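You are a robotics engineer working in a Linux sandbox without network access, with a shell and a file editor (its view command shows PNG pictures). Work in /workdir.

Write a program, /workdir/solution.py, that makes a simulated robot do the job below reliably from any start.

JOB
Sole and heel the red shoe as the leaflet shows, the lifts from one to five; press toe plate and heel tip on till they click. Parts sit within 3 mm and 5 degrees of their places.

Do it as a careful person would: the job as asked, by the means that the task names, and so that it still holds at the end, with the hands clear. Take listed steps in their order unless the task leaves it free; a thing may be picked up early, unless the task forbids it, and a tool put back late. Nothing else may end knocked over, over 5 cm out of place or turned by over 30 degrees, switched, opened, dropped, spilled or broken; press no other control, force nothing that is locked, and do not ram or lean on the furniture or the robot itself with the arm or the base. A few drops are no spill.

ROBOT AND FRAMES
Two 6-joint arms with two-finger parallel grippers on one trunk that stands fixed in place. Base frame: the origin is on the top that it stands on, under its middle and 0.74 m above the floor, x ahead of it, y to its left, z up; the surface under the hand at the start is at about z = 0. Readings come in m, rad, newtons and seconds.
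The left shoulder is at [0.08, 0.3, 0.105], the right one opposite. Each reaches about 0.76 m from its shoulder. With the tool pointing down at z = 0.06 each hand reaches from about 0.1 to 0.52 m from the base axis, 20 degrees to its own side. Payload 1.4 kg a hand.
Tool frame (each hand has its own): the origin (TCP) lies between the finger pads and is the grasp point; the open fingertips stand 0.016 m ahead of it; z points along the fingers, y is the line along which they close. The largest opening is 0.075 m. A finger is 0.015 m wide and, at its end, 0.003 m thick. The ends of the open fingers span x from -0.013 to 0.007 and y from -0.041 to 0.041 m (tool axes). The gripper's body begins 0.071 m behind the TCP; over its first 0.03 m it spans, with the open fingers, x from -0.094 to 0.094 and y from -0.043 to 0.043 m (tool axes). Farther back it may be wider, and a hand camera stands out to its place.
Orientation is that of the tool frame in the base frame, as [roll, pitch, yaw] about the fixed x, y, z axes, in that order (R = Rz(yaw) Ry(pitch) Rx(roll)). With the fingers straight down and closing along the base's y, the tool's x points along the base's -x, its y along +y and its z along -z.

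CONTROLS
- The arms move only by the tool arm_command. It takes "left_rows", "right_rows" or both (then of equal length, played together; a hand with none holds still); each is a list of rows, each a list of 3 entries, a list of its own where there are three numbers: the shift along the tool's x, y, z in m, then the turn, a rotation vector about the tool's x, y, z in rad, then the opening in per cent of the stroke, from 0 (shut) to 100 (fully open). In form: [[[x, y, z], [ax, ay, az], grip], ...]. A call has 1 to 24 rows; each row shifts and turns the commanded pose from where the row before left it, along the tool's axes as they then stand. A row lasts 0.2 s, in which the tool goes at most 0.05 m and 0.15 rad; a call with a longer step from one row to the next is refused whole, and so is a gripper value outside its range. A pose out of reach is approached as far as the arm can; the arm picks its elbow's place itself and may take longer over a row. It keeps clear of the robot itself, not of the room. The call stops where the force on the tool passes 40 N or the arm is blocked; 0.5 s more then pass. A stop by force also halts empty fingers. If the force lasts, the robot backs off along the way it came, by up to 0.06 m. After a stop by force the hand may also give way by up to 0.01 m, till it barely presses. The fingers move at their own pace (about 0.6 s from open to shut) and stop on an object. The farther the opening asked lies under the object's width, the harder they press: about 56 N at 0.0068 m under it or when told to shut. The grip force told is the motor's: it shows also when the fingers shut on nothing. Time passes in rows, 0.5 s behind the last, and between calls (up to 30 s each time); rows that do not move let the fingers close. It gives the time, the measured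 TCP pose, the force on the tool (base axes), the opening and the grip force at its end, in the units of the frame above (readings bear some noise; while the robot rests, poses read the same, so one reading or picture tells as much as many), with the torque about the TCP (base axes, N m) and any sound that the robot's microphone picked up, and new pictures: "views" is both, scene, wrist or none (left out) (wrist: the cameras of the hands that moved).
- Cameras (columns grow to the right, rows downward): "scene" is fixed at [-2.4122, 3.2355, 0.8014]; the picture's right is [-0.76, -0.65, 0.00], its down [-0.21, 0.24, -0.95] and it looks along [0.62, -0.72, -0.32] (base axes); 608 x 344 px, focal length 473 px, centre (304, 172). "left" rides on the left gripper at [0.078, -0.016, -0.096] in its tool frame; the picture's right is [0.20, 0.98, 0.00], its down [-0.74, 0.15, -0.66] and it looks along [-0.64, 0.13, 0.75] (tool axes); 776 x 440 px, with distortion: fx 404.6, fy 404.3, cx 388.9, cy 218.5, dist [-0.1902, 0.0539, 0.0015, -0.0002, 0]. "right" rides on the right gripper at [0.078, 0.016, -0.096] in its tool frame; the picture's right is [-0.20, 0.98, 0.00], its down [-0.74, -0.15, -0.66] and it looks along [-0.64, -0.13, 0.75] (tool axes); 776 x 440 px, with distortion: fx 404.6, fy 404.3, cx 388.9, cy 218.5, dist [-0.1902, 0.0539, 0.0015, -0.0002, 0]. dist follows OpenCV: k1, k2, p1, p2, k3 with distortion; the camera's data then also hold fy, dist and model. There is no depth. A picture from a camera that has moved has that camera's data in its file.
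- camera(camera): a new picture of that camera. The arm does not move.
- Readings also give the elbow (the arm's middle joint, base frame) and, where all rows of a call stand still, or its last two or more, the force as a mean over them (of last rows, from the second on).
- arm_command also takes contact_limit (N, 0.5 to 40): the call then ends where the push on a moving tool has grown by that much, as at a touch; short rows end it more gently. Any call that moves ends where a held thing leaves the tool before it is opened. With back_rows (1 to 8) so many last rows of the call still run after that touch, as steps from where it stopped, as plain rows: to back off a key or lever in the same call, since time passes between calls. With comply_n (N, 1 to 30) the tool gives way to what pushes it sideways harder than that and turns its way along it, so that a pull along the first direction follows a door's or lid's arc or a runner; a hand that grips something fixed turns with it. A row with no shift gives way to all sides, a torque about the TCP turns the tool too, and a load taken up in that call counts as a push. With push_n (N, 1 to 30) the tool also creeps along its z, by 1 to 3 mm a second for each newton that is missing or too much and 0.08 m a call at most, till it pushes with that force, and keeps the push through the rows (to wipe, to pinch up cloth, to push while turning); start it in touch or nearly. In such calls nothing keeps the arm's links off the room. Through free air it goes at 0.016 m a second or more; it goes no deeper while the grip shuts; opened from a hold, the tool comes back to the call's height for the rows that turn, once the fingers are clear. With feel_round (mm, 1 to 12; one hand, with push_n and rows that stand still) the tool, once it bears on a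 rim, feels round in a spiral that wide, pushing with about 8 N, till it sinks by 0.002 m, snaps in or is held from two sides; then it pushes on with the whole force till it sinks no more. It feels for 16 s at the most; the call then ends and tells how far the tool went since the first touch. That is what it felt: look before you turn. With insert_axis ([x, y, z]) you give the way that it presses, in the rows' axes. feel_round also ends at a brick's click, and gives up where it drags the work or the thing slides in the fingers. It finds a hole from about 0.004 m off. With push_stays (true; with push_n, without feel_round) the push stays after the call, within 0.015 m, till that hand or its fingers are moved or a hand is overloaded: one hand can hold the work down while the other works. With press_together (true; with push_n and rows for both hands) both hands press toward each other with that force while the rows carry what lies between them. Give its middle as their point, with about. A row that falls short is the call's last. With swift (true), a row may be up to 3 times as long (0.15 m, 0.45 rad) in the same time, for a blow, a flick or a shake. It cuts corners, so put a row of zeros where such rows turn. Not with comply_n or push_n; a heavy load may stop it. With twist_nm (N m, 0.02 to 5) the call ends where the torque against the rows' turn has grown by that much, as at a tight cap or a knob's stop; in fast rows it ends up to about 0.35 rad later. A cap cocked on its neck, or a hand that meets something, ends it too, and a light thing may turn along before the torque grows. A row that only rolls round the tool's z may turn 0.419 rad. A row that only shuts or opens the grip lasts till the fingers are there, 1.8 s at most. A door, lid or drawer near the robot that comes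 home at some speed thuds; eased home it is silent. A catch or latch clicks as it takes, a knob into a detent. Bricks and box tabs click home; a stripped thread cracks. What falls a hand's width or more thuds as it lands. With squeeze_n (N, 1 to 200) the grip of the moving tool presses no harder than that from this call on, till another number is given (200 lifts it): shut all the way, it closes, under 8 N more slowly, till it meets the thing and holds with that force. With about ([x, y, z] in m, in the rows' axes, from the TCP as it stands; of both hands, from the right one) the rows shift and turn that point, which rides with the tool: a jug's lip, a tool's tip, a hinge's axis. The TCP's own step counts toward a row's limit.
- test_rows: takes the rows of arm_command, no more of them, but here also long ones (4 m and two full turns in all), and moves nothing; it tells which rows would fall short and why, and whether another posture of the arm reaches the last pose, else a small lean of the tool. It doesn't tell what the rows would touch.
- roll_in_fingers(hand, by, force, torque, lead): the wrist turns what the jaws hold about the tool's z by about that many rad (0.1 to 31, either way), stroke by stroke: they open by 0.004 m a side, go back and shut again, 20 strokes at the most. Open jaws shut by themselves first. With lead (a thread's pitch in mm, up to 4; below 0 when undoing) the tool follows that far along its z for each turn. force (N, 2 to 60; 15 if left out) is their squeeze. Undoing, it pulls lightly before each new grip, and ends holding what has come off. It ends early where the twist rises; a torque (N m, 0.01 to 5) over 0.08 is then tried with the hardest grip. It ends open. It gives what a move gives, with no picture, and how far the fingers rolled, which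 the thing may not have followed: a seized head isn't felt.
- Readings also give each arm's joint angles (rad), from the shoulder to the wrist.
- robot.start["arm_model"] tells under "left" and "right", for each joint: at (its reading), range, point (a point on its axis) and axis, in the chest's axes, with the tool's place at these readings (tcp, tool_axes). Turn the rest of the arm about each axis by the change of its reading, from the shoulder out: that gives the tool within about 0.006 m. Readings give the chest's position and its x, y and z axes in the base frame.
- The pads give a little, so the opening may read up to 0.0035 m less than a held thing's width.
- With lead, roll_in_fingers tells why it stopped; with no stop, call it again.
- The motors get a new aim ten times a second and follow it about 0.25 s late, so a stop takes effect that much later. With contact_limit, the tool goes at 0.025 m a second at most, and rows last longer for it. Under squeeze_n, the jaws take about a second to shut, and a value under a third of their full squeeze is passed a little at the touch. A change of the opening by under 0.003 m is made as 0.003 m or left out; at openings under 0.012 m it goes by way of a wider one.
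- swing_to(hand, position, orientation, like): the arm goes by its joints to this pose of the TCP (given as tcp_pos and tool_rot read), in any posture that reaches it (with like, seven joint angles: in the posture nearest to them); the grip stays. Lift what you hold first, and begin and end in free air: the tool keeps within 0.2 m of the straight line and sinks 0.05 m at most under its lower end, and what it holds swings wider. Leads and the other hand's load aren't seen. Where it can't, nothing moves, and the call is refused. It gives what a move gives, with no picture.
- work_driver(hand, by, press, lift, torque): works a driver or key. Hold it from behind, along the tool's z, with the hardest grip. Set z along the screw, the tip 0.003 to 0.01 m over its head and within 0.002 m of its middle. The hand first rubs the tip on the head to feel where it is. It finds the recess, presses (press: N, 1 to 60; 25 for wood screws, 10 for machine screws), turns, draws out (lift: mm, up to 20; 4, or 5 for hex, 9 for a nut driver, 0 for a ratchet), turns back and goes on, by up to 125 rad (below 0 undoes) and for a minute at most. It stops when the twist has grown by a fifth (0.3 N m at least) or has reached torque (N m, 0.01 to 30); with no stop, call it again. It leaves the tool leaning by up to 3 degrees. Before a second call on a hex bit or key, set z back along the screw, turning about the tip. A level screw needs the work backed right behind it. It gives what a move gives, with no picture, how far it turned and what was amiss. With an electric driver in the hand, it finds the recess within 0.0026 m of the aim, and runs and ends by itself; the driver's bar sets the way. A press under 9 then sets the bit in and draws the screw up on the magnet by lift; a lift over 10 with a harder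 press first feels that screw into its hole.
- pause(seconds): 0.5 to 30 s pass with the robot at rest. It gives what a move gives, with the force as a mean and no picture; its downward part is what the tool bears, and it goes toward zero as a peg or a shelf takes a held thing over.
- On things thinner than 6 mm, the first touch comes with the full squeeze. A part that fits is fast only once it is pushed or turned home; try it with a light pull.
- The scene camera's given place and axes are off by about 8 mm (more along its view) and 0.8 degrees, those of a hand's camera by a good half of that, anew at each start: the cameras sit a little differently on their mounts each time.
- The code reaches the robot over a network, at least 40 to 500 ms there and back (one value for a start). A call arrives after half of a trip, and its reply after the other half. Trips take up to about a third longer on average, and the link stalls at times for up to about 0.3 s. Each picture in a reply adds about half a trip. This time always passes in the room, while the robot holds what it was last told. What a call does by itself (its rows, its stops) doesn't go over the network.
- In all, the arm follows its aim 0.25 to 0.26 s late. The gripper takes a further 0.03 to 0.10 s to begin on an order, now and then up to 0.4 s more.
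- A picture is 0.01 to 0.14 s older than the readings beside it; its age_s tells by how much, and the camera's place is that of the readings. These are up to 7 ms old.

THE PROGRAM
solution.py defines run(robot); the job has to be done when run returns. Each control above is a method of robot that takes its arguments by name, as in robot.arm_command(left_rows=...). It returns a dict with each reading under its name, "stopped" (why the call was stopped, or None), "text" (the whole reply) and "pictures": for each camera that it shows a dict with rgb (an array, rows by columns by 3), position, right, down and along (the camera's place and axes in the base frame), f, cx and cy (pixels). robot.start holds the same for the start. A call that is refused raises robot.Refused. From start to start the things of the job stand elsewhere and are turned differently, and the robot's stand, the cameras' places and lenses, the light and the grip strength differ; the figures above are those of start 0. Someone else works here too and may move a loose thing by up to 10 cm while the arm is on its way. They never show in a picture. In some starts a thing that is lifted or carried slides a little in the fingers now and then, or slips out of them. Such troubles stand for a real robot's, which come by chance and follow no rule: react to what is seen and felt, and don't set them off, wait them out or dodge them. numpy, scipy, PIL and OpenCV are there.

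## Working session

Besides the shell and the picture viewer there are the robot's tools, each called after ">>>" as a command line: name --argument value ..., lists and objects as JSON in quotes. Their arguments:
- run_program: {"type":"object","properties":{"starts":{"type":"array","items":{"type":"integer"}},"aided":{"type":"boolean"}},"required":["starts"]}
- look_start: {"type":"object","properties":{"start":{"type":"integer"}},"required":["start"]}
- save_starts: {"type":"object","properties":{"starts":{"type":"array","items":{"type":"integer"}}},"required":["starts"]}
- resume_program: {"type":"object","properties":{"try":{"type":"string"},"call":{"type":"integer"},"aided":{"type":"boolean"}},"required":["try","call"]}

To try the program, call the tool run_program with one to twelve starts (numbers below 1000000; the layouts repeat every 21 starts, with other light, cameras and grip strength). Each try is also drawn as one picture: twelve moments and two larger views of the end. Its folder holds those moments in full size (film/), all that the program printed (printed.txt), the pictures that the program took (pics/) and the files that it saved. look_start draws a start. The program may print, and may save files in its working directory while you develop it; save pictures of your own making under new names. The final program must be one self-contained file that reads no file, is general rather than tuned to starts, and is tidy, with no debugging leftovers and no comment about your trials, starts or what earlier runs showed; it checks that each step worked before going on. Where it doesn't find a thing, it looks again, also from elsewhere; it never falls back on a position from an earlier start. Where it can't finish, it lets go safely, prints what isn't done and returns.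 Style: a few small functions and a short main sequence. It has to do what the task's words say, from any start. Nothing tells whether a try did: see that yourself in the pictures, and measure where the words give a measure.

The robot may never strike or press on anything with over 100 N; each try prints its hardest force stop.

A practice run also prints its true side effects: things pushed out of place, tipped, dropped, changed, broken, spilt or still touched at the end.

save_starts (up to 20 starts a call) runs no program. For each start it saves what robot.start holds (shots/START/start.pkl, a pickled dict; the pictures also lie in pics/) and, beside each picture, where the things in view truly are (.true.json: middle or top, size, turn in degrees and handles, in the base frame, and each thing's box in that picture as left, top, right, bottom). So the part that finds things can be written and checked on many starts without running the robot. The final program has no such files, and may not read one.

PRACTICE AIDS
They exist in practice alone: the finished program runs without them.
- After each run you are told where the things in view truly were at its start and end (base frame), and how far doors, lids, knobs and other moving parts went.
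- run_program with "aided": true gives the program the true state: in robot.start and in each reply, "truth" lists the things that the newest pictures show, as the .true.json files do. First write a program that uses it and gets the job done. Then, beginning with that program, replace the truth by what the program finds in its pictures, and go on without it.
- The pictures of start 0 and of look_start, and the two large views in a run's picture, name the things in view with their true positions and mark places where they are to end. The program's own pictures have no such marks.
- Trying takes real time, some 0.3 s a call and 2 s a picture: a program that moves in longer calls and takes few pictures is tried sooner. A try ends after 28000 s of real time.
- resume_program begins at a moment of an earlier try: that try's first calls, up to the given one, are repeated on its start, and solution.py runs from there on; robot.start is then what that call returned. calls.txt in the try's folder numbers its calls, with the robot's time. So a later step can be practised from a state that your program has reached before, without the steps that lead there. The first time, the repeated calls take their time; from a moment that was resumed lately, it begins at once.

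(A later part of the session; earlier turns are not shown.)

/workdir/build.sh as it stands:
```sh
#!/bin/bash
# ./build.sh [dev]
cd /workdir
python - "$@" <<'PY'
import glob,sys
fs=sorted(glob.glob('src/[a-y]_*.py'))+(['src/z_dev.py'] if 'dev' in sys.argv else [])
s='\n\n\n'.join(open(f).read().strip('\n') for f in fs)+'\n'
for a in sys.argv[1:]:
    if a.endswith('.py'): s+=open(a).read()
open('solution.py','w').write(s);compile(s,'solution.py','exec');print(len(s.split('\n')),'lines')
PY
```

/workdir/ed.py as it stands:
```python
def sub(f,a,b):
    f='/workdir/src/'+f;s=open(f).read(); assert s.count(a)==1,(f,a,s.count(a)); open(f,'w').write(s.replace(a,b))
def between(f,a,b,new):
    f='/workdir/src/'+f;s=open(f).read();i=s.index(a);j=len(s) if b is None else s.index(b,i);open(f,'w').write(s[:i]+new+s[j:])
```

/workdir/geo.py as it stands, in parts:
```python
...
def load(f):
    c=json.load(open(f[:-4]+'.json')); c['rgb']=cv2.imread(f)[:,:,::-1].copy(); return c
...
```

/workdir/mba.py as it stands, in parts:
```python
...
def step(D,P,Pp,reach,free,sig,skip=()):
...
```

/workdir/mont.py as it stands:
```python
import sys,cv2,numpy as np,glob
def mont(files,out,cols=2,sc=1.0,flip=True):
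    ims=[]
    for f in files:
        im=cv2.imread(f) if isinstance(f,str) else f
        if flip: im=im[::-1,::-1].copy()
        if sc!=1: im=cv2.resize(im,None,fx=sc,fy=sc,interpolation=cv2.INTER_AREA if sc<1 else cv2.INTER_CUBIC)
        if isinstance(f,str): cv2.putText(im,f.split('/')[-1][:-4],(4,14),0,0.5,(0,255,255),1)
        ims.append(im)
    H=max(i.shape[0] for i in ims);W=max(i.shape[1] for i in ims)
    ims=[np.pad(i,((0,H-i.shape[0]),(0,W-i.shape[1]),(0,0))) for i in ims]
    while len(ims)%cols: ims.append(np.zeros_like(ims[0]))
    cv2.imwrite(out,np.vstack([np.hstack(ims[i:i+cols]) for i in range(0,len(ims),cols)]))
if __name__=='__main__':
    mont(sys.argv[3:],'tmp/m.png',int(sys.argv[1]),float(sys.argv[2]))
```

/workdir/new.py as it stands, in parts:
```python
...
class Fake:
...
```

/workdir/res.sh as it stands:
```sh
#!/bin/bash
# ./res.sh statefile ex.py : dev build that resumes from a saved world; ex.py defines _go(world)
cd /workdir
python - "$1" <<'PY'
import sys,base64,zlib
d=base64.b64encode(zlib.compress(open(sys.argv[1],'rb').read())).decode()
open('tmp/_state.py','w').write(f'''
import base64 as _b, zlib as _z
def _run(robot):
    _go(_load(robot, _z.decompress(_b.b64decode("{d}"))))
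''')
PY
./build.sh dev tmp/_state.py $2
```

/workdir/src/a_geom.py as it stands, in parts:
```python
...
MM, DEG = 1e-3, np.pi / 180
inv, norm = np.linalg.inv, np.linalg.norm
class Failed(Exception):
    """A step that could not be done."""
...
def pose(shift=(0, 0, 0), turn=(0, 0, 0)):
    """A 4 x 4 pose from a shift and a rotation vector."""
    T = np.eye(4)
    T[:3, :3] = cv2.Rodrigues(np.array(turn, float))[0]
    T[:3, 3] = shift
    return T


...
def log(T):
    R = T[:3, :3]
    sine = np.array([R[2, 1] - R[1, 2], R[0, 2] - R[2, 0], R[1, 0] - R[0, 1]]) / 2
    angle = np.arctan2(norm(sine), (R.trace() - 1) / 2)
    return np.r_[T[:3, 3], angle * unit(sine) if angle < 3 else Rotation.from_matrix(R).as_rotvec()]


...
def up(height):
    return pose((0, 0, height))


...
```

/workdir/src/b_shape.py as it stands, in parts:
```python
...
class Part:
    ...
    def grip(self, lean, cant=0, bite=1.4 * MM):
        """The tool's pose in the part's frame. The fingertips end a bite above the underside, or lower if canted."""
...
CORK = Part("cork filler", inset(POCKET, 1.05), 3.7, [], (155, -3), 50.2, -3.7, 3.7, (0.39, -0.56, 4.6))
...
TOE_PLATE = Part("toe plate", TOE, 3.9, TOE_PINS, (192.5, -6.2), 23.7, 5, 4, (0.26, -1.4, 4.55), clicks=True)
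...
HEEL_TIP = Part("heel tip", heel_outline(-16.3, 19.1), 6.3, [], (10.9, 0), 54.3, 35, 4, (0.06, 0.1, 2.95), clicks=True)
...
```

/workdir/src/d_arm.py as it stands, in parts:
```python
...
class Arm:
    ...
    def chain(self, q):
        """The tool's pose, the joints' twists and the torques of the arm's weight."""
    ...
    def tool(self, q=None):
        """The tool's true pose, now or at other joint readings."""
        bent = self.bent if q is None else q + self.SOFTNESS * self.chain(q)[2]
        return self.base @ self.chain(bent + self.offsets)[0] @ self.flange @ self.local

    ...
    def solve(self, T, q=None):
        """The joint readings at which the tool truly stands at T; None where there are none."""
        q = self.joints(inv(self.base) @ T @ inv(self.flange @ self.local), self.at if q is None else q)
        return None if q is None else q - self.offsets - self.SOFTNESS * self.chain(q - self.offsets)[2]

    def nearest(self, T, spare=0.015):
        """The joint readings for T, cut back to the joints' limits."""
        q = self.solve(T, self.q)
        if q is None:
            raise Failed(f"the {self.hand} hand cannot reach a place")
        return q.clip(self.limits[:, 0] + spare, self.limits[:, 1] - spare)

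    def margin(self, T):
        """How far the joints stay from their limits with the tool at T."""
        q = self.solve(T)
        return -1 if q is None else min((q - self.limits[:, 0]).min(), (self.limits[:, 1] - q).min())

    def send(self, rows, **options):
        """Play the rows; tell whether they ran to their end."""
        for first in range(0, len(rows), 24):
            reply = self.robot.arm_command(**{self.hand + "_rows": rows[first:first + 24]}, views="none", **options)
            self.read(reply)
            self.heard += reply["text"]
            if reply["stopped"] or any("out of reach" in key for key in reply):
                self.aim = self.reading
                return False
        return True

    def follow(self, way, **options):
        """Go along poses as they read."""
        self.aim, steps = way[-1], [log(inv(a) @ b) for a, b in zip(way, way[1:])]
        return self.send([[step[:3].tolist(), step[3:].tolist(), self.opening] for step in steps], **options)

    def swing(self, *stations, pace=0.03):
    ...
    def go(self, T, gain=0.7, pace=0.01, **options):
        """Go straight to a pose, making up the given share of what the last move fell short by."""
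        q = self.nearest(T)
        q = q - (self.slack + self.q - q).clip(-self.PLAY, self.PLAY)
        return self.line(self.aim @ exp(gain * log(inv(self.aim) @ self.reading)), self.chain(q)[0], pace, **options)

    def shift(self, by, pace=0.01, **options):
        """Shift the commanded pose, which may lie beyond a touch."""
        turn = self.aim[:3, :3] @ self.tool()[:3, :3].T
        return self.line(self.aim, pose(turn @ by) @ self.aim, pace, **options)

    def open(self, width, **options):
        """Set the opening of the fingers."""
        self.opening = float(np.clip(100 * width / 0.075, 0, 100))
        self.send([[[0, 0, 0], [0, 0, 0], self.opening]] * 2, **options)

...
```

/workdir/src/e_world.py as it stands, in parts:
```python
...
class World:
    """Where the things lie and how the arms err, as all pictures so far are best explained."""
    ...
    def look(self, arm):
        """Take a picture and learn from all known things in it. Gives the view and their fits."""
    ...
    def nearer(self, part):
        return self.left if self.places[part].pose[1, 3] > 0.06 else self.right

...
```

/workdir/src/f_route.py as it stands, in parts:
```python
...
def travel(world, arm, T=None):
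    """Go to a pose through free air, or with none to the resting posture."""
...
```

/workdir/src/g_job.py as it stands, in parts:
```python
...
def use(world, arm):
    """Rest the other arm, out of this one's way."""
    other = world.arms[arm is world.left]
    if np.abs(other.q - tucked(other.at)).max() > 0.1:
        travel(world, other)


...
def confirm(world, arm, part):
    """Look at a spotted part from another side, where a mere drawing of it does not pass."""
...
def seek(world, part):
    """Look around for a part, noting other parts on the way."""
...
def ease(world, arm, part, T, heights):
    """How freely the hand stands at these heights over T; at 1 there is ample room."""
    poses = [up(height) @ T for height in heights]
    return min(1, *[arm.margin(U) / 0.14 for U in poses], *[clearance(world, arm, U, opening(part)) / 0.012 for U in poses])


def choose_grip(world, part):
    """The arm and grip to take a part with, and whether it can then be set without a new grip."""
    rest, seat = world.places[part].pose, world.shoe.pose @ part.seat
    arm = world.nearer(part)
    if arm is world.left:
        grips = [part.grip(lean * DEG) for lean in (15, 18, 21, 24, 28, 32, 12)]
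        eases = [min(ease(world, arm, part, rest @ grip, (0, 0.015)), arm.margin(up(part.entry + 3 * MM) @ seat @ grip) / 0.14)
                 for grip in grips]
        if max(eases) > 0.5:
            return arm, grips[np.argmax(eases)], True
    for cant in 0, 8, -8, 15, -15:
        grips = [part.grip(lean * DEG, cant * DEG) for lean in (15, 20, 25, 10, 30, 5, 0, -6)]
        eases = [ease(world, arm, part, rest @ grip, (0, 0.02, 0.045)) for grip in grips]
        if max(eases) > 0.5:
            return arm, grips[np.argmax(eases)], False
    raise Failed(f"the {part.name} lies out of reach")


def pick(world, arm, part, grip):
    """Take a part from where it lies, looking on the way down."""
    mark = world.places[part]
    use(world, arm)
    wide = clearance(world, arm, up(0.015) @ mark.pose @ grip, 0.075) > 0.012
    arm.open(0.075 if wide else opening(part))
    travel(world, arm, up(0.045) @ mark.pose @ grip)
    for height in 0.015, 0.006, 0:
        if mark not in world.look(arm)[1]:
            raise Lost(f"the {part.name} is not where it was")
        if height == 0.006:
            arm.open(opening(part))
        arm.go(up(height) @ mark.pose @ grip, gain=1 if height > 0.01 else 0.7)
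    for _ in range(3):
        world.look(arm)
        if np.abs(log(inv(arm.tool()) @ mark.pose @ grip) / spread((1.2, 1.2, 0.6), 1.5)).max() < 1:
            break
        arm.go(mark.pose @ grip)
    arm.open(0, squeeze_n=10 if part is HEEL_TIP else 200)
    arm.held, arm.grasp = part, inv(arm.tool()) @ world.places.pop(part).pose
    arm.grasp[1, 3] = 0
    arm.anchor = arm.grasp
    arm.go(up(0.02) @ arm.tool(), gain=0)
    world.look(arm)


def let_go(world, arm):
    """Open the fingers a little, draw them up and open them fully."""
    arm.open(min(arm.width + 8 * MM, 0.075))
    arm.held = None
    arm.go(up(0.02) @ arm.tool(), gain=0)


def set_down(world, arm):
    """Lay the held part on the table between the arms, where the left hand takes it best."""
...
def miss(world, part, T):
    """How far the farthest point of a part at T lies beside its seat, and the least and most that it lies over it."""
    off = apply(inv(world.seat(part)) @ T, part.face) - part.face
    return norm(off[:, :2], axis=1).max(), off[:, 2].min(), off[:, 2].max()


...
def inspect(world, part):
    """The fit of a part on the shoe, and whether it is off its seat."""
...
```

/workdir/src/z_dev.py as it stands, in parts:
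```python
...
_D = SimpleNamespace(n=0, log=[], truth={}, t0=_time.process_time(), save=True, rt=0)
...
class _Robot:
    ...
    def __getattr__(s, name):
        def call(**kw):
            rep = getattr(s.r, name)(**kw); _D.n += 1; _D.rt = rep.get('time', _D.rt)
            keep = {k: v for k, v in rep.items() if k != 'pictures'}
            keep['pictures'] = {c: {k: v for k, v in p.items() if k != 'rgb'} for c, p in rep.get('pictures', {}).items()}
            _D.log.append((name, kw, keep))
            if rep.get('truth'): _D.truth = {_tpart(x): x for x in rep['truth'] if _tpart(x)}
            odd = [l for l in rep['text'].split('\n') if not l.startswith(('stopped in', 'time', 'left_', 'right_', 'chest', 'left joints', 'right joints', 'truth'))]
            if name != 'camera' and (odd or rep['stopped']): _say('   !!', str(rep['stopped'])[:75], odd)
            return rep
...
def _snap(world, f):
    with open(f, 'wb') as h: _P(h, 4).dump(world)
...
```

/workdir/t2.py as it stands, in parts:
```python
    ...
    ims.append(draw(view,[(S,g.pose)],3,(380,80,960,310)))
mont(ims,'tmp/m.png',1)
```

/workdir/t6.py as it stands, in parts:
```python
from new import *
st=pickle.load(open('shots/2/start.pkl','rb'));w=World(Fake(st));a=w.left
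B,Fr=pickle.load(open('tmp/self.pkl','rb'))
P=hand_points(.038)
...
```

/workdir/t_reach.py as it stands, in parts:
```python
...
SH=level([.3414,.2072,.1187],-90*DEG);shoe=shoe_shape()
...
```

```bash
cd /workdir; cat t_reach.py; cat runs/013_start2/printed.txt | head -120
```

```text
from new import *
SH=level([.3414,.2072,.1187],-90*DEG);shoe=shoe_shape()
st=pickle.load(open('shots/0/start.pkl','rb'));w=World(Fake(st))
BO={SOLE:(-92,62),SHANK:(-122,-50),CORK:(55-155,-50+3),TOE_PLATE:(115-192.5,-51+6.2),LIFTS[0]:(34,0),LIFTS[1]:(-58,-85),LIFTS[2]:(-58,85),LIFTS[3]:(34,-85),LIFTS[4]:(-58,0),HEEL_TIP:(34,85)}
LAY=[]
for i in range(20):
    B={}
    for f in glob.glob(f'shots/{i}/pics/*.true.json'):
        for x in json.load(open(f))['things']:
            if x['name']=='parts board': B[x['size'][0]>.2]=level([*x['centre'][:2],0],x['yaw']*DEG)
    LAY.append({p:B[p not in HEEL_PARTS]@pose([BO[p][0]*MM+p.seat[0,3],BO[p][1]*MM+p.seat[1,3],.02+p.foot]) for p in PARTS})
def hand_points(width):
    return np.concatenate([np.concatenate([np.linspace(a,b,6) for a in c for b in c]) for _,_,c in finger_shape(width).solids])
if __name__=='__main__':
  for a in w.arms: print(a.limits.T, a.chain(a.tucked(a.at))[0][:3])
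  for p in PARTS[:4]:
    pts=hand_points(.075)
    for lean in (5,10,15,20,25,30,35,40):
        G=p.grip(lean*DEG,.001);U=SH@p.seat@G;a=w.left
        pk=np.array([[a.margin(up(h)@L[p]@G) for h in (0,.015,.045)] for L in LAY]);cl=np.array([min(shoe.distance(apply(inv(SH)@up(h)@L[p]@G,pts)) for h in (0,.02,.045)) for L in LAY])
        print(p.name,lean,'place',np.round([a.margin(up(h)@U) for h in (0,p.entry+.003,p.entry+.015)],2),'pick',pk.min(0).round(2),(pk>.08).sum(0),'clear',np.sort(cl/MM)[:6].round(0))
  for lean in (5,10,15,20,25,30):
    print(lean,'heel',np.round([w.left.margin(up(h)@SH@LIFTS[0].seat@LIFTS[0].grip(lean*DEG,0)) for h in (0,.037,.05)],2))
    pk=np.array([[w.right.margin(up(h)@L[p]@p.grip(lean*DEG,0)) for h in (0,.015,.045)] for L in LAY for p in HEEL_PARTS]);print('   right pick',pk.min(0).round(2),(pk>.08).sum(0))
    for xy in [(.19,.11),(.21,.11),(.21,.13)]:
        print('   ',xy,[(y,*[round(float(min(a.margin(up(h)@level([*xy,0],(y-90)*DEG)@LIFTS[0].grip(lean*DEG,0)) for h in (0,.045))),2) for a in w.arms]) for y in (0,15,30,45)])
5 0.67 [-0.03 -0.16  2.31  0.87  1.58 -0.29] {'stopped': None, 'text': 'every row is in reach', 'every row is in reach': '', 'truth': [{'name': 'leather sole', 'centre': [0.339, 0.115, 0.139], 'size': [0.23, 0.078, 0.039], 'yaw': -90.0, 'tilt': 0, 'foot_top_z': [0.119, 0.158]}, {'name': 'heel lift', 'centre': [0.44, -0.192, 0.023], 'size': [0.061, 0.05, 0.006], 'yaw': -98.0, 'tilt': 0, 'foot_top_z': [0.02, 0.026]}, {'name': 'heel lift', 'centre': [0.368, -0.09, 0.023], 'size': [0.059, 0.048, 0.006], 'yaw': -98.0, 'tilt': 0, 'foot_top_z': [0.02, 0.026]}, {'name': 'heel lift', 'centre': [0.536, -0.113, 0.023], 'size': [0.058, 0.046, 0.006], 'yaw': -98.0, 'tilt': 0, 'foot_top_z': [0.02, 0.026]}, {'name': 'heel lift',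 'centre': [0.355, -0.183, 0.023], 'size': [0.057, 0.043, 0.006], 'yaw': -98.0, 'tilt': 0, 'foot_top_z': [0.02, 0.026]}, {'name': 'heel lift', 'centre': [0.452, -0.103, 0.023], 'size': [0.056, 0.041, 0.006], 'yaw': -98.0, 'tilt': 0, 'foot_top_z': [0.02, 0.026]}, {'name': 'toe plate', 'centre': [0.263, 0.317, 0.022], 'size': [0.024, 0.054, 0.004], 'yaw': -102.0, 'tilt': 0, 'foot_top_z': [0.02, 0.024]}, {'name': 'rubber heel tip', 'centre': [0.524, -0.206, 0.023], 'size': [0.055, 0.038, 0.006], 'yaw': -98.0, 'tilt': 0, 'foot_top_z': [0.02, 0.027]}, {'name': 'parts board', 'centre': [0.335, 0.418, 0.027], 'size': [0.26, 0.23, 0.054], 'yaw': -102.0, 'tilt': 0, 'foot_top_z': [0.0, 0.054]}, {'name': 'parts board', 'centre': [0.445, -0.151, 0.01], 'size': [0.176, 0.25, 0.02], 'yaw': -98.0, 'tilt': 0, 'foot_top_z': [0.0, 0.02]}, {'name': 'leaflet', 'centre': [0.612, 0.226, 0.133], 'size': [0.42, 0.193, 0.265], 'yaw': -89.0, 'tilt': 0, 'foot_top_z': [0.0, 0.265]}]}
10 0.68 [-0.05 -0.25  2.37  0.81  1.56 -0.3 ] {'stopped': None, 'text': 'every row is in reach', 'every row is in reach': '', 'truth': [{'name': 'leather sole', 'centre': [0.339, 0.115, 0.139], 'size': [0.23, 0.078, 0.039], 'yaw': -90.0, 'tilt': 0, 'foot_top_z': [0.119, 0.158]}, {'name': 'heel lift', 'centre': [0.44, -0.192, 0.023], 'size': [0.061, 0.05, 0.006], 'yaw': -98.0, 'tilt': 0, 'foot_top_z': [0.02, 0.026]}, {'name': 'heel lift', 'centre': [0.368, -0.09, 0.023], 'size': [0.059, 0.048, 0.006], 'yaw': -98.0, 'tilt': 0, 'foot_top_z': [0.02, 0.026]}, {'name': 'heel lift', 'centre': [0.536, -0.113, 0.023], 'size': [0.058, 0.046, 0.006], 'yaw': -98.0, 'tilt': 0, 'foot_top_z': [0.02, 0.026]}, {'name': 'heel lift', 'centre': [0.355, -0.183, 0.023], 'size': [0.057, 0.043, 0.006], 'yaw': -98.0, 'tilt': 0, 'foot_top_z': [0.02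, 0.026]}, {'name': 'heel lift', 'centre': [0.452, -0.103, 0.023], 'size': [0.056, 0.041, 0.006], 'yaw': -98.0, 'tilt': 0, 'foot_top_z': [0.02, 0.026]}, {'name': 'toe plate', 'centre': [0.263, 0.317, 0.022], 'size': [0.024, 0.054, 0.004], 'yaw': -102.0, 'tilt': 0, 'foot_top_z': [0.02, 0.024]}, {'name': 'rubber heel tip', 'centre': [0.524, -0.206, 0.023], 'size': [0.055, 0.038, 0.006], 'yaw': -98.0, 'tilt': 0, 'foot_top_z': [0.02, 0.027]}, {'name': 'parts board', 'centre': [0.335, 0.418, 0.027], 'size': [0.26, 0.23, 0.054], 'yaw': -102.0, 'tilt': 0, 'foot_top_z': [0.0, 0.054]}, {'name': 'parts board', 'centre': [0.445, -0.151, 0.01], 'size': [0.176, 0.25, 0.02], 'yaw': -98.0, 'tilt': 0, 'foot_top_z': [0.0, 0.02]}, {'name': 'leaflet', 'centre': [0.612, 0.226, 0.133], 'size': [0.42, 0.193, 0.265], 'yaw': -89.0, 'tilt': 0, 'foot_top_z': [0.0, 0.265]}]}
15 0.62 [-0.07 -0.34  2.44  0.76  1.53 -0.32] {'stopped': None, 'text': 'every row is in reach', 'every row is in reach': '', 'truth': [{'name': 'leather sole', 'centre': [0.339, 0.115, 0.139], 'size': [0.23, 0.078, 0.039], 'yaw': -90.0, 'tilt': 0, 'foot_top_z': [0.119, 0.158]}, {'name': 'heel lift', 'centre': [0.44, -0.192, 0.023], 'size': [0.061, 0.05, 0.006], 'yaw': -98.0, 'tilt': 0, 'foot_top_z': [0.02, 0.026]}, {'name': 'heel lift', 'centre': [0.368, -0.09, 0.023], 'size': [0.059, 0.048, 0.006], 'yaw': -98.0, 'tilt': 0, 'foot_top_z': [0.02, 0.026]}, {'name': 'heel lift', 'centre': [0.536, -0.113, 0.023], 'size': [0.058, 0.046, 0.006], 'yaw': -98.0, 'tilt': 0, 'foot_top_z': [0.02, 0.026]}, {'name': 'heel lift', 'centre': [0.355, -0.183, 0.023], 'size': [0.057, 0.043, 0.006], 'yaw': -98.0, 'tilt': 0, 'foot_top_z': [0.02, 0.026]}, {'name': 'heel lift', 'centre': [0.452, -0.103, 0.023], 'size': [0.056, 0.041, 0.006], 'yaw': -98.0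, 'tilt': 0, 'foot_top_z': [0.02, 0.026]}, {'name': 'toe plate', 'centre': [0.263, 0.317, 0.022], 'size': [0.024, 0.054, 0.004], 'yaw': -102.0, 'tilt': 0, 'foot_top_z': [0.02, 0.024]}, {'name': 'rubber heel tip', 'centre': [0.524, -0.206, 0.023], 'size': [0.055, 0.038, 0.006], 'yaw': -98.0, 'tilt': 0, 'foot_top_z': [0.02, 0.027]}, {'name': 'parts board', 'centre': [0.335, 0.418, 0.027], 'size': [0.26, 0.23, 0.054], 'yaw': -102.0, 'tilt': 0, 'foot_top_z': [0.0, 0.054]}, {'name': 'parts board', 'centre': [0.445, -0.151, 0.01], 'size': [0.176, 0.25, 0.02], 'yaw': -98.0, 'tilt': 0, 'foot_top_z': [0.0, 0.02]}, {'name': 'leaflet', 'centre': [0.612, 0.226, 0.133], 'size': [0.42, 0.193, 0.265], 'yaw': -89.0, 'tilt': 0, 'foot_top_z': [0.0, 0.265]}]}
18 0.58 [-0.09 -0.4   2.48  0.73  1.51 -0.33] {'stopped': None, 'text': 'every row is in reach', 'every row is in reach': '', 'truth': [{'name': 'leather sole', 'centre': [0.339, 0.115, 0.139], 'size': [0.23, 0.078, 0.039], 'yaw': -90.0, 'tilt': 0, 'foot_top_z': [0.119, 0.158]}, {'name': 'heel lift', 'centre': [0.44, -0.192, 0.023], 'size': [0.061, 0.05, 0.006], 'yaw': -98.0, 'tilt': 0, 'foot_top_z': [0.02, 0.026]}, {'name': 'heel lift', 'centre': [0.368, -0.09, 0.023], 'size': [0.059, 0.048, 0.006], 'yaw': -98.0, 'tilt': 0, 'foot_top_z': [0.02, 0.026]}, {'name': 'heel lift', 'centre': [0.536, -0.113, 0.023], 'size': [0.058, 0.046, 0.006], 'yaw': -98.0, 'tilt': 0, 'foot_top_z': [0.02, 0.026]}, {'name': 'heel lift', 'centre': [0.355, -0.183, 0.023], 'size': [0.057, 0.043, 0.006], 'yaw': -98.0, 'tilt': 0, 'foot_top_z': [0.02, 0.026]}, {'name': 'heel lift', 'centre': [0.452, -0.103, 0.023], 'size': [0.056, 0.041, 0.006], 'yaw': -98.0, 'tilt': 0, 'foot_top_z': [0.02, 0.026]}, {'name': 'toe plate', 'centre': [0.263, 0.317, 0.022], 'size':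 [0.024, 0.054, 0.004], 'yaw': -102.0, 'tilt': 0, 'foot_top_z': [0.02, 0.024]}, {'name': 'rubber heel tip', 'centre': [0.524, -0.206, 0.023], 'size': [0.055, 0.038, 0.006], 'yaw': -98.0, 'tilt': 0, 'foot_top_z': [0.02, 0.027]}, {'name': 'parts board', 'centre': [0.335, 0.418, 0.027], 'size': [0.26, 0.23, 0.054], 'yaw': -102.0, 'tilt': 0, 'foot_top_z': [0.0, 0.054]}, {'name': 'parts board', 'centre': [0.445, -0.151, 0.01], 'size': [0.176, 0.25, 0.02], 'yaw': -98.0, 'tilt': 0, 'foot_top_z': [0.0, 0.02]}, {'name': 'leaflet', 'centre': [0.612, 0.226, 0.133], 'size': [0.42, 0.193, 0.265], 'yaw': -89.0, 'tilt': 0, 'foot_top_z': [0.0, 0.265]}]}
21 0.54 [-0.1  -0.46  2.52  0.7   1.49 -0.34] {'stopped': None, 'text': "left hand would fall short: row 3 (row 3: the arm would meet the robot's body; short by 0.005 m and 0.0 rad; no clear posture reaches the last pose from here; it does with the tool turned by [-0.227, 0.07, -0.105] rad about the base axes)", 'left hand would fall short': "row 3 (row 3: the arm would meet the robot's body; short by 0.005 m and 0.0 rad; no clear posture reaches the last pose from here; it does with the tool turned by [-0.227, 0.07, -0.105] rad about the base axes)", 'truth': [{'name': 'leather sole', 'centre': [0.339, 0.115, 0.139], 'size': [0.23, 0.078, 0.039], 'yaw': -90.0, 'tilt': 0, 'foot_top_z': [0.119, 0.158]}, {'name': 'heel lift', 'centre': [0.44, -0.192, 0.023], 'size': [0.061, 0.05, 0.006], 'yaw': -98.0, 'tilt': 0, 'foot_top_z': [0.02, 0.026]}, {'name': 'heel lift', 'centre': [0.368, -0.09, 0.023], 'size': [0.059, 0.048, 0.006], 'yaw': -98.0, 'tilt': 0, 'foot_top_z': [0.02, 0.026]}, {'name': 'heel lift', 'centre': [0.536, -0.113, 0.023], 'size': [0.058, 0.046, 0.006], 'yaw': -98.0, 'tilt': 0, 'foot_top_z': [0.02, 0.026]}, {'name': 'heel lift',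 'centre': [0.355, -0.183, 0.023], 'size': [0.057, 0.043, 0.006], 'yaw': -98.0, 'tilt': 0, 'foot_top_z': [0.02, 0.026]}, {'name': 'heel lift', 'centre': [0.452, -0.103, 0.023], 'size': [0.056, 0.041, 0.006], 'yaw': -98.0, 'tilt': 0, 'foot_top_z': [0.02, 0.026]}, {'name': 'toe plate', 'centre': [0.263, 0.317, 0.022], 'size': [0.024, 0.054, 0.004], 'yaw': -102.0, 'tilt': 0, 'foot_top_z': [0.02, 0.024]}, {'name': 'rubber heel tip', 'centre': [0.524, -0.206, 0.023], 'size': [0.055, 0.038, 0.006], 'yaw': -98.0, 'tilt': 0, 'foot_top_z': [0.02, 0.027]}, {'name': 'parts board', 'centre': [0.335, 0.418, 0.027], 'size': [0.26, 0.23, 0.054], 'yaw': -102.0, 'tilt': 0, 'foot_top_z': [0.0, 0.054]}, {'name': 'parts board', 'centre': [0.445, -0.151, 0.01], 'size': [0.176, 0.25, 0.02], 'yaw': -98.0, 'tilt': 0, 'foot_top_z': [0.0, 0.02]}, {'name': 'leaflet', 'centre': [0.612, 0.226, 0.133], 'size': [0.42, 0.193, 0.265], 'yaw': -89.0, 'tilt': 0, 'foot_top_z': [0.0, 0.265]}]}
24 0.5 [-0.12 -0.52  2.56  0.67  1.46 -0.36] {'stopped': None, 'text': "left hand would fall short: row 2, 3 (row 2: the arm would meet the robot's body; short by 0.006 m and 0.0 rad; no clear posture reaches the last pose from here; it does with the tool turned by [-0.227, 0.07, -0.105] rad about the base axes)", 'left hand would fall short': "row 2, 3 (row 2: the arm would meet the robot's body; short by 0.006 m and 0.0 rad; no clear posture reaches the last pose from here; it does with the tool turned by [-0.227, 0.07, -0.105] rad about the base axes)", 'truth': [{'name': 'leather sole', 'centre': [0.339, 0.115, 0.139], 'size': [0.23, 0.078, 0.039], 'yaw': -90.0, 'tilt': 0, 'foot_top_z': [0.119, 0.158]}, {'name': 'heel lift', 'centre': [0.44, -0.192, 0.023], 'size': [0.061, 0.05, 0.006], 'yaw': -98.0, 'tilt': 0, 'foot_top_z':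 [0.02, 0.026]}, {'name': 'heel lift', 'centre': [0.368, -0.09, 0.023], 'size': [0.059, 0.048, 0.006], 'yaw': -98.0, 'tilt': 0, 'foot_top_z': [0.02, 0.026]}, {'name': 'heel lift', 'centre': [0.536, -0.113, 0.023], 'size': [0.058, 0.046, 0.006], 'yaw': -98.0, 'tilt': 0, 'foot_top_z': [0.02, 0.026]}, {'name': 'heel lift', 'centre': [0.355, -0.183, 0.023], 'size': [0.057, 0.043, 0.006], 'yaw': -98.0, 'tilt': 0, 'foot_top_z': [0.02, 0.026]}, {'name': 'heel lift', 'centre': [0.452, -0.103, 0.023], 'size': [0.056, 0.041, 0.006], 'yaw': -98.0, 'tilt': 0, 'foot_top_z': [0.02, 0.026]}, {'name': 'toe plate', 'centre': [0.263, 0.317, 0.022], 'size': [0.024, 0.054, 0.004], 'yaw': -102.0, 'tilt': 0, 'foot_top_z': [0.02, 0.024]}, {'name': 'rubber heel tip', 'centre': [0.524, -0.206, 0.023], 'size': [0.055, 0.038, 0.006], 'yaw': -98.0, 'tilt': 0, 'foot_top_z': [0.02, 0.027]}, {'name': 'parts board', 'centre': [0.335, 0.418, 0.027], 'size': [0.26, 0.23, 0.054], 'yaw': -102.0, 'tilt': 0, 'foot_top_z': [0.0, 0.054]}, {'name': 'parts board', 'centre': [0.445, -0.151, 0.01], 'size': [0.176, 0.25, 0.02], 'yaw': -98.0, 'tilt': 0, 'foot_top_z': [0.0, 0.02]}, {'name': 'leaflet', 'centre': [0.612, 0.226, 0.133], 'size': [0.42, 0.193, 0.265], 'yaw': -89.0, 'tilt': 0, 'foot_top_z': [0.0, 0.265]}]}
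28 0.45 [-0.15 -0.6   2.61  0.63  1.43 -0.37] {'stopped': None, 'text': "left hand would fall short: row 2, 3 (row 2: the arm would meet the robot's body; short by 0.024 m and 0.0 rad; no clear posture reaches the last pose from here; it does with the tool turned by [-0.227, 0.07, -0.122] rad about the base axes)", 'left hand would fall short': "row 2, 3 (row 2: the arm would meet the robot's body; short by 0.024 m and 0.0 rad; no clear posture reaches the last pose from here; it does with the tool turned by [-0.227, 0.07, -0.122] rad about the base axes)", 'truth': [{'name': 'leather sole', 'centre': [0.339, 0.115, 0.139], 'size': [0.23, 0.078, 0.039], 'yaw': -90.0, 'tilt': 0, 'foot_top_z': [0.119, 0.158]}, {'name': 'heel lift', 'centre': [0.44, -0.192, 0.023], 'size': [0.061, 0.05, 0.006], 'yaw': -98.0, 'tilt': 0, 'foot_top_z': [0.02, 0.026]}, {'name': 'heel lift', 'centre': [0.368, -0.09, 0.023], 'size': [0.059, 0.048, 0.006], 'yaw': -98.0, 'tilt': 0, 'foot_top_z': [0.02, 0.026]}, {'name': 'heel lift', 'centre': [0.536, -0.113, 0.023], 'size': [0.058, 0.046, 0.006], 'yaw': -98.0, 'tilt': 0, 'foot_top_z': [0.02, 0.026]}, {'name': 'heel lift', 'centre': [0.355, -0.183, 0.023], 'size': [0.057, 0.043, 0.006], 'yaw': -98.0, 'tilt': 0, 'foot_top_z': [0.02, 0.026]}, {'name': 'heel lift', 'centre': [0.452, -0.103, 0.023], 'size': [0.056, 0.041, 0.006], 'yaw': -98.0, 'tilt': 0, 'foot_top_z': [0.02, 0.026]}, {'name': 'toe plate', 'centre': [0.263, 0.317, 0.022], 'size': [0.024, 0.054, 0.004], 'yaw': -102.0, 'tilt': 0, 'foot_top_z': [0.02, 0.024]}, {'name': 'rubber heel tip', 'centre': [0.524, -0.206, 0.023], 'size': [0.055, 0.038, 0.006], 'yaw': -98.0, 'tilt': 0, 'foot_top_z': [0.02, 0.027]}, {'name': 'parts board', 'centre': [0.335, 0.418, 0.027], 'size': [0.26, 0.23, 0.054],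 'yaw': -102.0, 'tilt': 0, 'foot_top_z': [0.0, 0.054]}, {'name': 'parts board', 'centre': [0.445, -0.151, 0.01], 'size': [0.176, 0.25, 0.02], 'yaw': -98.0, 'tilt': 0, 'foot_top_z': [0.0, 0.02]}, {'name': 'leaflet', 'centre': [0.612, 0.226, 0.133], 'size': [0.42, 0.193, 0.265], 'yaw': -89.0, 'tilt': 0, 'foot_top_z': [0.0, 0.265]}]}
cpu 39
```

```bash
cd /workdir; cat > t7.py <<'EOF'
from new import *
st=pickle.load(open('shots/2/start.pkl','rb'));w=World(Fake(st));a=w.left
B,Fr=pickle.load(open('tmp/self.pkl','rb'))
Q=np.array([q1 for q0,q1 in B]);F=np.array(Fr);print(Q.shape,F.shape,a.limits.T)
from scipy.optimize import linprog,minimize
def feats(Q): return np.c_[Q[:,1],Q[:,2],Q[:,3],np.ones(len(Q))]
X,Y=feats(Q),feats(F)
def loss(v): return 20*np.logaddexp(0,-X@v).sum()+np.logaddexp(0,Y@v).sum()+1e-3*v@v
v=minimize(loss,np.zeros(4)).x;v/=v[1];print(v)
print(np.percentile(X@v,[0,1,5,25,50,75,100]),np.percentile(Y@v,[50,75,90,95,99,100]))
import matplotlib;matplotlib.use('Agg');import matplotlib.pyplot as P
f,ax=P.subplots(1,3,figsize=(15,5))
for k,(i,j) in enumerate([(1,2),(3,2),(4,2)]): ax[k].plot(F[:,i],F[:,j],'g.',ms=2);ax[k].plot(Q[:,i],Q[:,j],'r.')
P.savefig('tmp/m.png',dpi=70)
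EOF
OMP_NUM_THREADS=1 python t7.py
```

```text
(252, 6) (120, 6) [[-2.583 -1.536  0.035 -1.536  0.035 -2.059]
 [ 3.019  2.059  3.054  1.536  3.107  2.059]]
[ 0.172  1.    -0.03  -2.252]
[0.032 0.061 0.094 0.143 0.195 0.244 0.358] [0.03  0.115 0.143 0.175 0.194 0.201]Traceback (most recent call last):
  File "/workdir/t7.py", line 11, in <module>
    import matplotlib;matplotlib.use('Agg');import matplotlib.pyplot as P
    ^^^^^^^^^^^^^^^^^
ModuleNotFoundError: No module named 'matplotlib'
```

```bash
cd /workdir; cat > /tmp/e.py <<'EOF'
from ed import *
sub('d_arm.py','''    def send(self, rows, **options):''','''    def reaches(self, *poses):
        """Whether the arm can go through these poses without meeting itself."""
        way = [self.aim] + [self.chain(self.nearest(T))[0] for T in poses]
        return "fall short" not in self.robot.test_rows(**{self.hand + "_rows": self.rows(way)})["text"]

    def rows(self, way):
        steps = [log(inv(a) @ b) for a, b in zip(way, way[1:])]
        return [[step[:3].tolist(), step[3:].tolist(), self.opening] for step in steps]

    def send(self, rows, **options):''')
sub('d_arm.py','''        self.aim, steps = way[-1], [log(inv(a) @ b) for a, b in zip(way, way[1:])]
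        return self.send([[step[:3].tolist(), step[3:].tolist(), self.opening] for step in steps], **options)
''','''        self.aim = way[-1]
        return self.send(self.rows(way), **options)
''')
between('g_job.py','def choose_grip','def pick','''def choose_grip(world, part):
    """The arm and grip to take a part with, and whether it can then be set without a new grip."""
    rest, seat, arm = world.places[part].pose, world.seat(part), world.nearer(part)
    for cant, direct in [(0, True)] * (arm is world.left) + [(cant, False) for cant in (0, 8, -8, 15, -15)]:
        leans = (15, 18, 21, 24, 28, 32, 12) if direct else (15, 20, 25, 10, 30, 5, 0, -6)
        grips = [part.grip(lean * DEG, cant * DEG) for lean in leans]
        eases = [ease(world, arm, part, rest @ grip, (0, 0.015, 0.015 if direct else 0.045)) for grip in grips]
        if direct:
            eases = np.minimum(eases, [arm.margin(up(part.entry + 3 * MM) @ seat @ grip) / 0.14 for grip in grips])
        for k in np.argsort(np.negative(eases), kind="stable"):
            if eases[k] > 0.5 and arm.reaches(up(0.02) @ rest @ grips[k], pose((-0.004, 0, -0.003)) @ rest @ grips[k]):
                return arm, grips[k], direct
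    raise Failed(f"the {part.name} lies out of reach")


''')
sub('z_dev.py',"if name != 'camera' and","if name not in ('camera', 'test_rows') and")
EOF
python /tmp/e.py 2>&1 || PYTHONPATH=$PYTHONPATH:/workdir python /tmp/e.py
cat > t8.py <<'EOF'
from t_reach import *
a=w.left
for p in (TOE_PLATE,HEEL_TIP,CORK):
  for lean in (5,10,12,15,18,21,24,28,32):
    G=p.grip(lean*DEG);print(p.name,lean,[round(float(a.margin(up(h)@SH@p.seat@G)),2) for h in (0,.007,.02)],a.solve(SH@p.seat@G))
EOF
OMP_NUM_THREADS=1 python t8.py
```

```text
toe plate 5 [-0.18, -0.23, -0.4] [0.751 0.669 0.69  1.711 1.627 0.75 ]
toe plate 10 [-0.05, -0.09, -0.18] [0.779 0.564 0.856 1.587 1.69  0.771]
toe plate 12 [-0.01, -0.05, -0.13] [0.79  0.528 0.913 1.543 1.717 0.779]
toe plate 15 [0.06, 0.02, -0.05] [0.808 0.477 0.992 1.479 1.757 0.791]
toe plate 18 [0.12, 0.08, 0.01] [0.826 0.43  1.065 1.419 1.798 0.801]
toe plate 21 [0.17, 0.14, 0.08] [0.845 0.386 1.134 1.361 1.841 0.811]
toe plate 24 [0.23, 0.2, 0.14] [0.865 0.344 1.2   1.305 1.884 0.82 ]
toe plate 28 [0.3, 0.27, 0.21] [0.891 0.292 1.283 1.232 1.944 0.83 ]
toe plate 32 [0.38, 0.35, 0.29] [0.919 0.244 1.362 1.159 2.006 0.838]
heel tip 5 [0.08, 0.05, -0.01] [0.321 0.206 1.391 1.456 1.597 0.32 ]
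heel tip 10 [0.17, 0.14, 0.09] [0.337 0.123 1.483 1.364 1.627 0.333]
heel tip 12 [0.21, 0.18, 0.12] [0.344 0.09  1.52  1.327 1.64  0.338]
heel tip 15 [0.26, 0.23, 0.18] [0.356 0.04  1.575 1.272 1.66  0.344]
heel tip 18 [0.32, 0.29, 0.24] [ 0.367 -0.008  1.629  1.218  1.681  0.351]
heel tip 21 [0.37, 0.34, 0.29] [ 0.38  -0.056  1.683  1.163  1.703  0.357]
heel tip 24 [0.43, 0.4, 0.35] [ 0.393 -0.104  1.737  1.108  1.727  0.363]
heel tip 28 [0.5, 0.47, 0.42] [ 0.413 -0.166  1.808  1.036  1.76   0.369]
heel tip 32 [0.57, 0.55, 0.5] [ 0.433 -0.228  1.879  0.963  1.795  0.374]
cork filler 5 [-0.03, -0.07, -0.14] [0.676 0.508 0.99  1.568 1.623 0.675]
cork filler 10 [0.07, 0.04, -0.03] [0.703 0.424 1.108 1.467 1.681 0.696]
cork filler 12 [0.11, 0.08, 0.01] [0.714 0.392 1.153 1.428 1.705 0.703]
cork filler 15 [0.16, 0.13, 0.07] [0.732 0.347 1.218 1.371 1.743 0.715]
cork filler 18 [0.22, 0.19, 0.13] [0.75  0.303 1.28  1.315 1.781 0.725]
cork filler 21 [0.28, 0.24, 0.19] [0.769 0.261 1.34  1.261 1.821 0.734]
cork filler 24 [0.33, 0.3, 0.24] [0.788 0.221 1.398 1.207 1.862 0.743]
cork filler 28 [0.4, 0.37, 0.32] [0.815 0.171 1.474 1.136 1.919 0.753]
cork filler 32 [0.47, 0.44, 0.39] [0.842 0.123 1.547 1.065 1.977 0.76 ]
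```

```bash
cd /workdir; grep -n "def reaches" src/d_arm.py; cat > ex5.py <<'EOF'
def _go(world):
    _D.n = 121
    part = TOE_PLATE
    for _ in range(3):
        if not (part in world.places and confirm(world, world.nearer(part), part)):
            seek(world, part)
        arm, grip, direct = choose_grip(world, part)
        pick(world, arm, part, grip)
        if direct: break
        set_down(world, arm)
    def over(height): return up(height) @ world.seat(part) @ inv(arm.grasp)
    travel(world, arm, over(part.entry + 0.018))
    world.look(arm)
    arm.go(over(part.entry + 0.008), gain=1)
    world.look(arm)
    _snap(world, f'state_{_D.n}_x.pkl')
    for _ in range(4):
        arm.go(over(part.entry + 0.002)); world.look(arm)
EOF
./res.sh runs/012_start2/state_121_fit_part.pkl ex5.py
```

```text
96:    def reaches(self, *poses):
1289 lines
```

>>> resume_program --try "012_start2" --call 121 --aided true

```text
start 2: the program ran to its end; ended at 207 s after 32 calls; force stops 0; side effects: shoe toe plate is still touched; picture: runs/014_start2/film.png
truly, at the start (base frame, m): shank middle [0.297, 0.48, 0.039], turned -102.0 degrees; leather sole middle [0.393, 0.405, 0.04], turned -102.0 degrees; heel lift middle [0.44, -0.192, 0.023], turned -98.0 degrees; heel lift middle [0.368, -0.09, 0.023], turned -98.0 degrees; heel lift middle [0.536, -0.113, 0.023], turned -98.0 degrees; heel lift middle [0.355, -0.183, 0.023], turned -98.0 degrees; heel lift middle [0.452, -0.103, 0.023], turned -98.0 degrees; rubber heel tip middle [0.524, -0.206, 0.023], turned -98.0 degrees; parts board middle [0.335, 0.418, 0.027], turned -102.0 degrees; parts board middle [0.445, -0.151, 0.01], turned -98.0 degrees; leaflet middle [0.612, 0.226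, 0.133], turned -89.0 degrees
truly, at the end (base frame, m): leather sole middle [0.339, 0.115, 0.139], turned -90.0 degrees; heel lift middle [0.44, -0.192, 0.023], turned -98.0 degrees; heel lift middle [0.368, -0.09, 0.023], turned -98.0 degrees; heel lift middle [0.536, -0.113, 0.023], turned -98.0 degrees; heel lift middle [0.355, -0.183, 0.023], turned -98.0 degrees; heel lift middle [0.452, -0.103, 0.023], turned -98.0 degrees; toe plate middle [0.335, 0.014, 0.166], turned -90.0 degrees; rubber heel tip middle [0.524, -0.206, 0.023], turned -98.0 degrees; parts board middle [0.445, -0.151, 0.01], turned -98.0 degrees; leaflet middle [0.612, 0.226, 0.133], turned -89.0 degrees; parts board middle [0.335, 0.418, 0.027], turned -102.0 degrees
[123 180s]   look l shoe:0.64/0.3 toepl:0.82/1.3 loc [ 0.2 -0.2  0.2] F [-0.9  0.7  2.2] 
[123 180s] choose_grip toe plate
[128 180s]   grip left tilt 18 True at [ 255.6  313.    20.4   -0.1   -0.  -102. ]
[128 180s] pick left toe plate 
[131 184s]   look l toepl:0.83/1.2 loc [-0.1 -0.2 -0. ] F [ 2.4 -0.2  0.7] 
[133 186s]   look l toepl:0.81/1.2 loc [-0.1 -0.   0. ] F [-0.3 -0.9  2. ] 
[136 189s]   look l toepl:0.82/1.2 loc [-0.1 -0.2  0.1] F [-2.4 -1.4 -0.6] 
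[138 190s]   look l shoe:0.54/0.3 toepl:0.84/1.2 loc [-0.2 -0.3  0.2] F [ 0.2 -0.8  1.4] 
[141 194s]   look l shoe:0.65/0.5 loc [ 0.  -0.1  0.4] F [-0.4  0.2 -2.4] 
[143 199s]   look l shoe:0.74/1.1 loc [ 0.1 -0.   0.3] F [-3.5  6.5 -3.5]  seat [-1.7 -1.4 21.6 -0.1 -0.4 -0.2] T[-1.3 -3.  22.2] yaw 0 tilt 0
[145 201s]   look l shoe:0.70/1.1 loc [0.1 0.2 0.4] F [ 3.2 -5.1  2.8]  seat [-1.2 -1.5 10.9 -0.5  0.  -0.2] T[-0.3 -2.  11.3] yaw 0 tilt 1
[147 202s]   look l shoe:0.70/1.1 loc [0.1 0.  0.3] F [ 3.9 -5.7  3. ]  seat [ 0.  -0.3  5.8 -0.1  0.3  0.1] T[ 0.7 -1.   6.3] yaw 0 tilt 0
[149 204s]   look l shoe:0.68/1.1 loc [0.1 0.  0.3] F [ 4.5 -4.7  3.2]  seat [0.6 0.4 6.1 0.1 0.1 0.1] T[ 1.7 -1.   6.3] yaw 0 tilt 0
[151 205s]   look l shoe:0.70/1.1 loc [ 0.2 -0.1  0.3] F [ 2.6 -3.6  1.8]  seat [-0.1 -0.4  5.9  0.1  0.1  0.1] T[ 0.7 -1.   6.3] yaw 0 tilt 0
[153 207s]   look l shoe:0.70/1.1 loc [ 0.3 -0.1  0.2] F [ 1.1 -2.8 -0.7]  seat [-0.1 -0.2  5.9  0.1  0.2  0.1] T[ 0.7 -1.   6.3] yaw 0 tilt 0
cpu 2
```

```bash
cd /workdir; ls runs/014_start2 | grep -v jpg; head -3 runs/014_start2/calls.txt | cut -c1-200; tail -12 runs/014_start2/calls.txt | cut -c1-200
```

```text
calls.txt
film
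film.png
log.pkl
pics
printed.txt
solution.py
state_128_pick.pkl
state_145_x.pkl
1 2.5 s arm_command
2 2.7 s camera
3 5.8 s arm_command
142 199.1 s arm_command
143 199.3 s camera
144 200.6 s arm_command
145 200.8 s camera
146 202.2 s arm_command
147 202.4 s camera
148 203.7 s arm_command
149 203.9 s camera
150 205.3 s arm_command
151 205.5 s camera
152 206.8 s arm_command
153 207.0 s camera
```

View /workdir/runs/014_start2/o153.jpg

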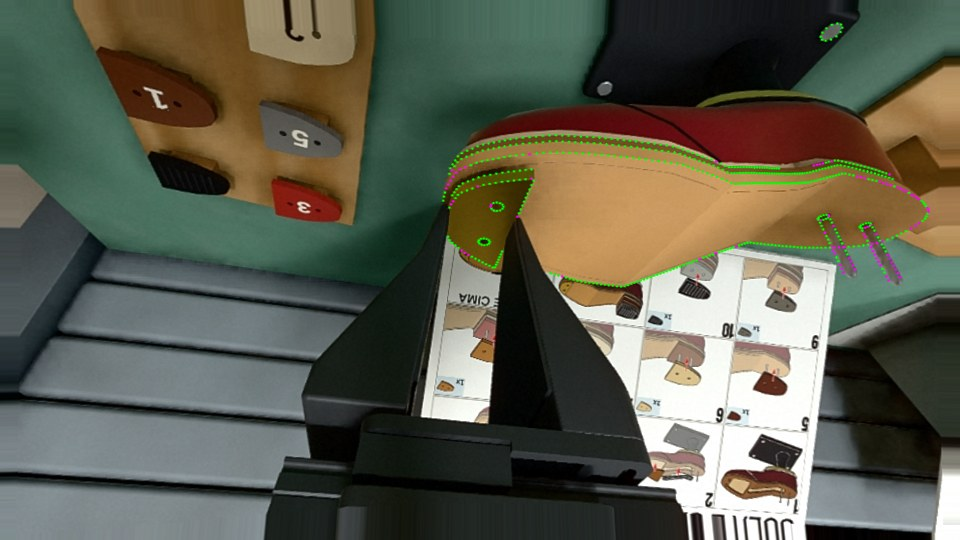

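```bash
cd /workdir; cat > ex6.py <<'EOF'
def _go(world):
    _D.n = 145
    arm = world.left; part = arm.held
    def over(height): return up(height) @ world.seat(part) @ inv(arm.grasp)
    def state():
        world.look(arm)
        return miss(world, part, arm.tool() @ arm.grasp)
    for _ in range(6):
        arm.go(over(part.entry + 0.002))
        if state()[0] < .5 * MM: break
    for k in range(9):
        arm.shift((0, 0, -0.002)); state()
        if arm.force[2] > 14: break
    _snap(world, f'state_{_D.n}_x.pkl')
    down = (arm.tool()[:3, :3].T @ (0, 0, -1)).tolist()
    arm.send([[[0, 0, 0], [0, 0, 0], arm.opening]] * 3, push_n=25, feel_round=3, insert_axis=down)
    arm.aim = arm.reading
    state(); state()
    let_go(world, arm); inspect(world, part)
EOF
./res.sh runs/014_start2/state_145_x.pkl ex6.py
```

```text
1290 lines
```

>>> resume_program --try "014_start2" --call 145 --aided true

```text
start 2: the program ran to its end; ended at 219 s after 21 calls; force stops 0; side effects: none; picture: runs/015_start2/film.png
truly, at the start (base frame, m): shank middle [0.297, 0.48, 0.039], turned -102.0 degrees; leather sole middle [0.393, 0.405, 0.04], turned -102.0 degrees; heel lift middle [0.44, -0.192, 0.023], turned -98.0 degrees; heel lift middle [0.368, -0.09, 0.023], turned -98.0 degrees; heel lift middle [0.536, -0.113, 0.023], turned -98.0 degrees; heel lift middle [0.355, -0.183, 0.023], turned -98.0 degrees; heel lift middle [0.452, -0.103, 0.023], turned -98.0 degrees; rubber heel tip middle [0.524, -0.206, 0.023], turned -98.0 degrees; parts board middle [0.335, 0.418, 0.027], turned -102.0 degrees; parts board middle [0.445, -0.151, 0.01], turned -98.0 degrees; leaflet middle [0.612, 0.226, 0.133], turned -89.0 degrees
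truly, at the end (base frame, m): leather sole middle [0.339, 0.115, 0.139], turned -90.0 degrees; heel lift middle [0.44, -0.192, 0.023], turned -98.0 degrees; heel lift middle [0.368, -0.09, 0.023], turned -98.0 degrees; heel lift middle [0.536, -0.113, 0.023], turned -98.0 degrees; heel lift middle [0.355, -0.183, 0.023], turned -98.0 degrees; heel lift middle [0.452, -0.103, 0.023], turned -98.0 degrees; toe plate middle [0.336, 0.014, 0.16], turned -90.0 degrees; rubber heel tip middle [0.524, -0.206, 0.023], turned -98.0 degrees; parts board middle [0.445, -0.151, 0.01], turned -98.0 degrees; leaflet middle [0.612, 0.226, 0.133], turned -89.0 degrees; parts board middle [0.335, 0.418, 0.027], turned -102.0 degrees
[147 202s]   look l shoe:0.70/1.1 loc [0.  0.  0.2] F [-2.2  3.2 -2.4]  seat [-0.  -0.5  5.9  0.2  0.2  0.1] T[ 0.7 -2.   6.3] yaw 0 tilt 0
[149 203s]   look l shoe:0.70/1.1 loc [-0.   0.1  0.3] F [ 1.8 -2.7  3. ]  seat [ 0.7 -0.   4.5  0.3  0.2  0. ] T[ 0.7 -1.   5.3] yaw 0 tilt 0
[151 205s]   look l shoe:0.69/1.1 loc [-0.1  0.   0.2] F [ 3.3 -3.3  5.5]  seat [ 0.5 -0.1  3.2  0.2  0.1  0. ] T[ 0.7 -1.   4.3] yaw 0 tilt 0
[153 206s]   look l shoe:0.69/1.1 loc [-0.1 -0.1  0.1] F [ 2.8 -3.2  7.9]  seat [ 0.6 -0.2  3.2  0.5 -0.1  0.1] T[ 0.7 -1.   4.3] yaw 0 tilt 0
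[155 208s]   look l shoe:0.69/1.1 loc [-0.1 -0.1  0.1] F [ 2.4 -3.   9.8]  seat [ 0.6 -0.2  3.1  0.6 -0.2 -0. ] T[ 0.7 -1.   4.3] yaw 0 tilt 1
[157 209s]   look l shoe:0.70/1.0 loc [-0.2 -0.1 -0.1] F [ 1.4 -1.6 12.9]  seat [ 0.6 -0.1  2.5  0.8 -0.3 -0.1] T[ 0.7 -1.   4.3] yaw 0 tilt 1
[159 211s]   look l shoe:0.70/1.1 loc [-0.3 -0.1 -0.2] F [ 0.6 -1.3 15.3]  seat [ 0.6  0.   2.2  0.9 -0.5 -0.1] T[ 0.7 -1.   4.3] yaw 0 tilt 1
[160 214s]    !! stopped in row 3 (left hand): it sank and bears again, or is held from two  ['the left tool went since the first touch: [0.0012, 0.0004, -0.0036]', 'heard: snap']
[161 214s]   held 0.78/1.0 moved [ 0.  -0.2  0.2 -1.8  0.3  0.2] w 0.0224
[161 214s]   look l shoe:0.65/1.1 loc [-0.1 -0.2  0.2] F [-3.7  4.  -1.9]  seat [-0.1  1.4 -0.1 -0.1 -0.5  0.2] T[0.7 0.  0.3] yaw 0 tilt 0
[162 214s]   look l shoe:0.65/1.0 loc [-0.1 -0.2  0.2] F [-3.7  4.  -1.9]  seat [-0.1  1.4 -0.1 -0.1 -0.5  0.2] T[0.7 0.  0.3] yaw 0 tilt 0
[162 214s] let_go left
[164 217s] inspect toe plate
[166 219s]   inspected toe plate False 0.80/1.2 [-0.   1.   0.3 -0.1 -0.   0. ] [0.7 0.  0.3] yaw 0 tilt 0
cpu 2
```

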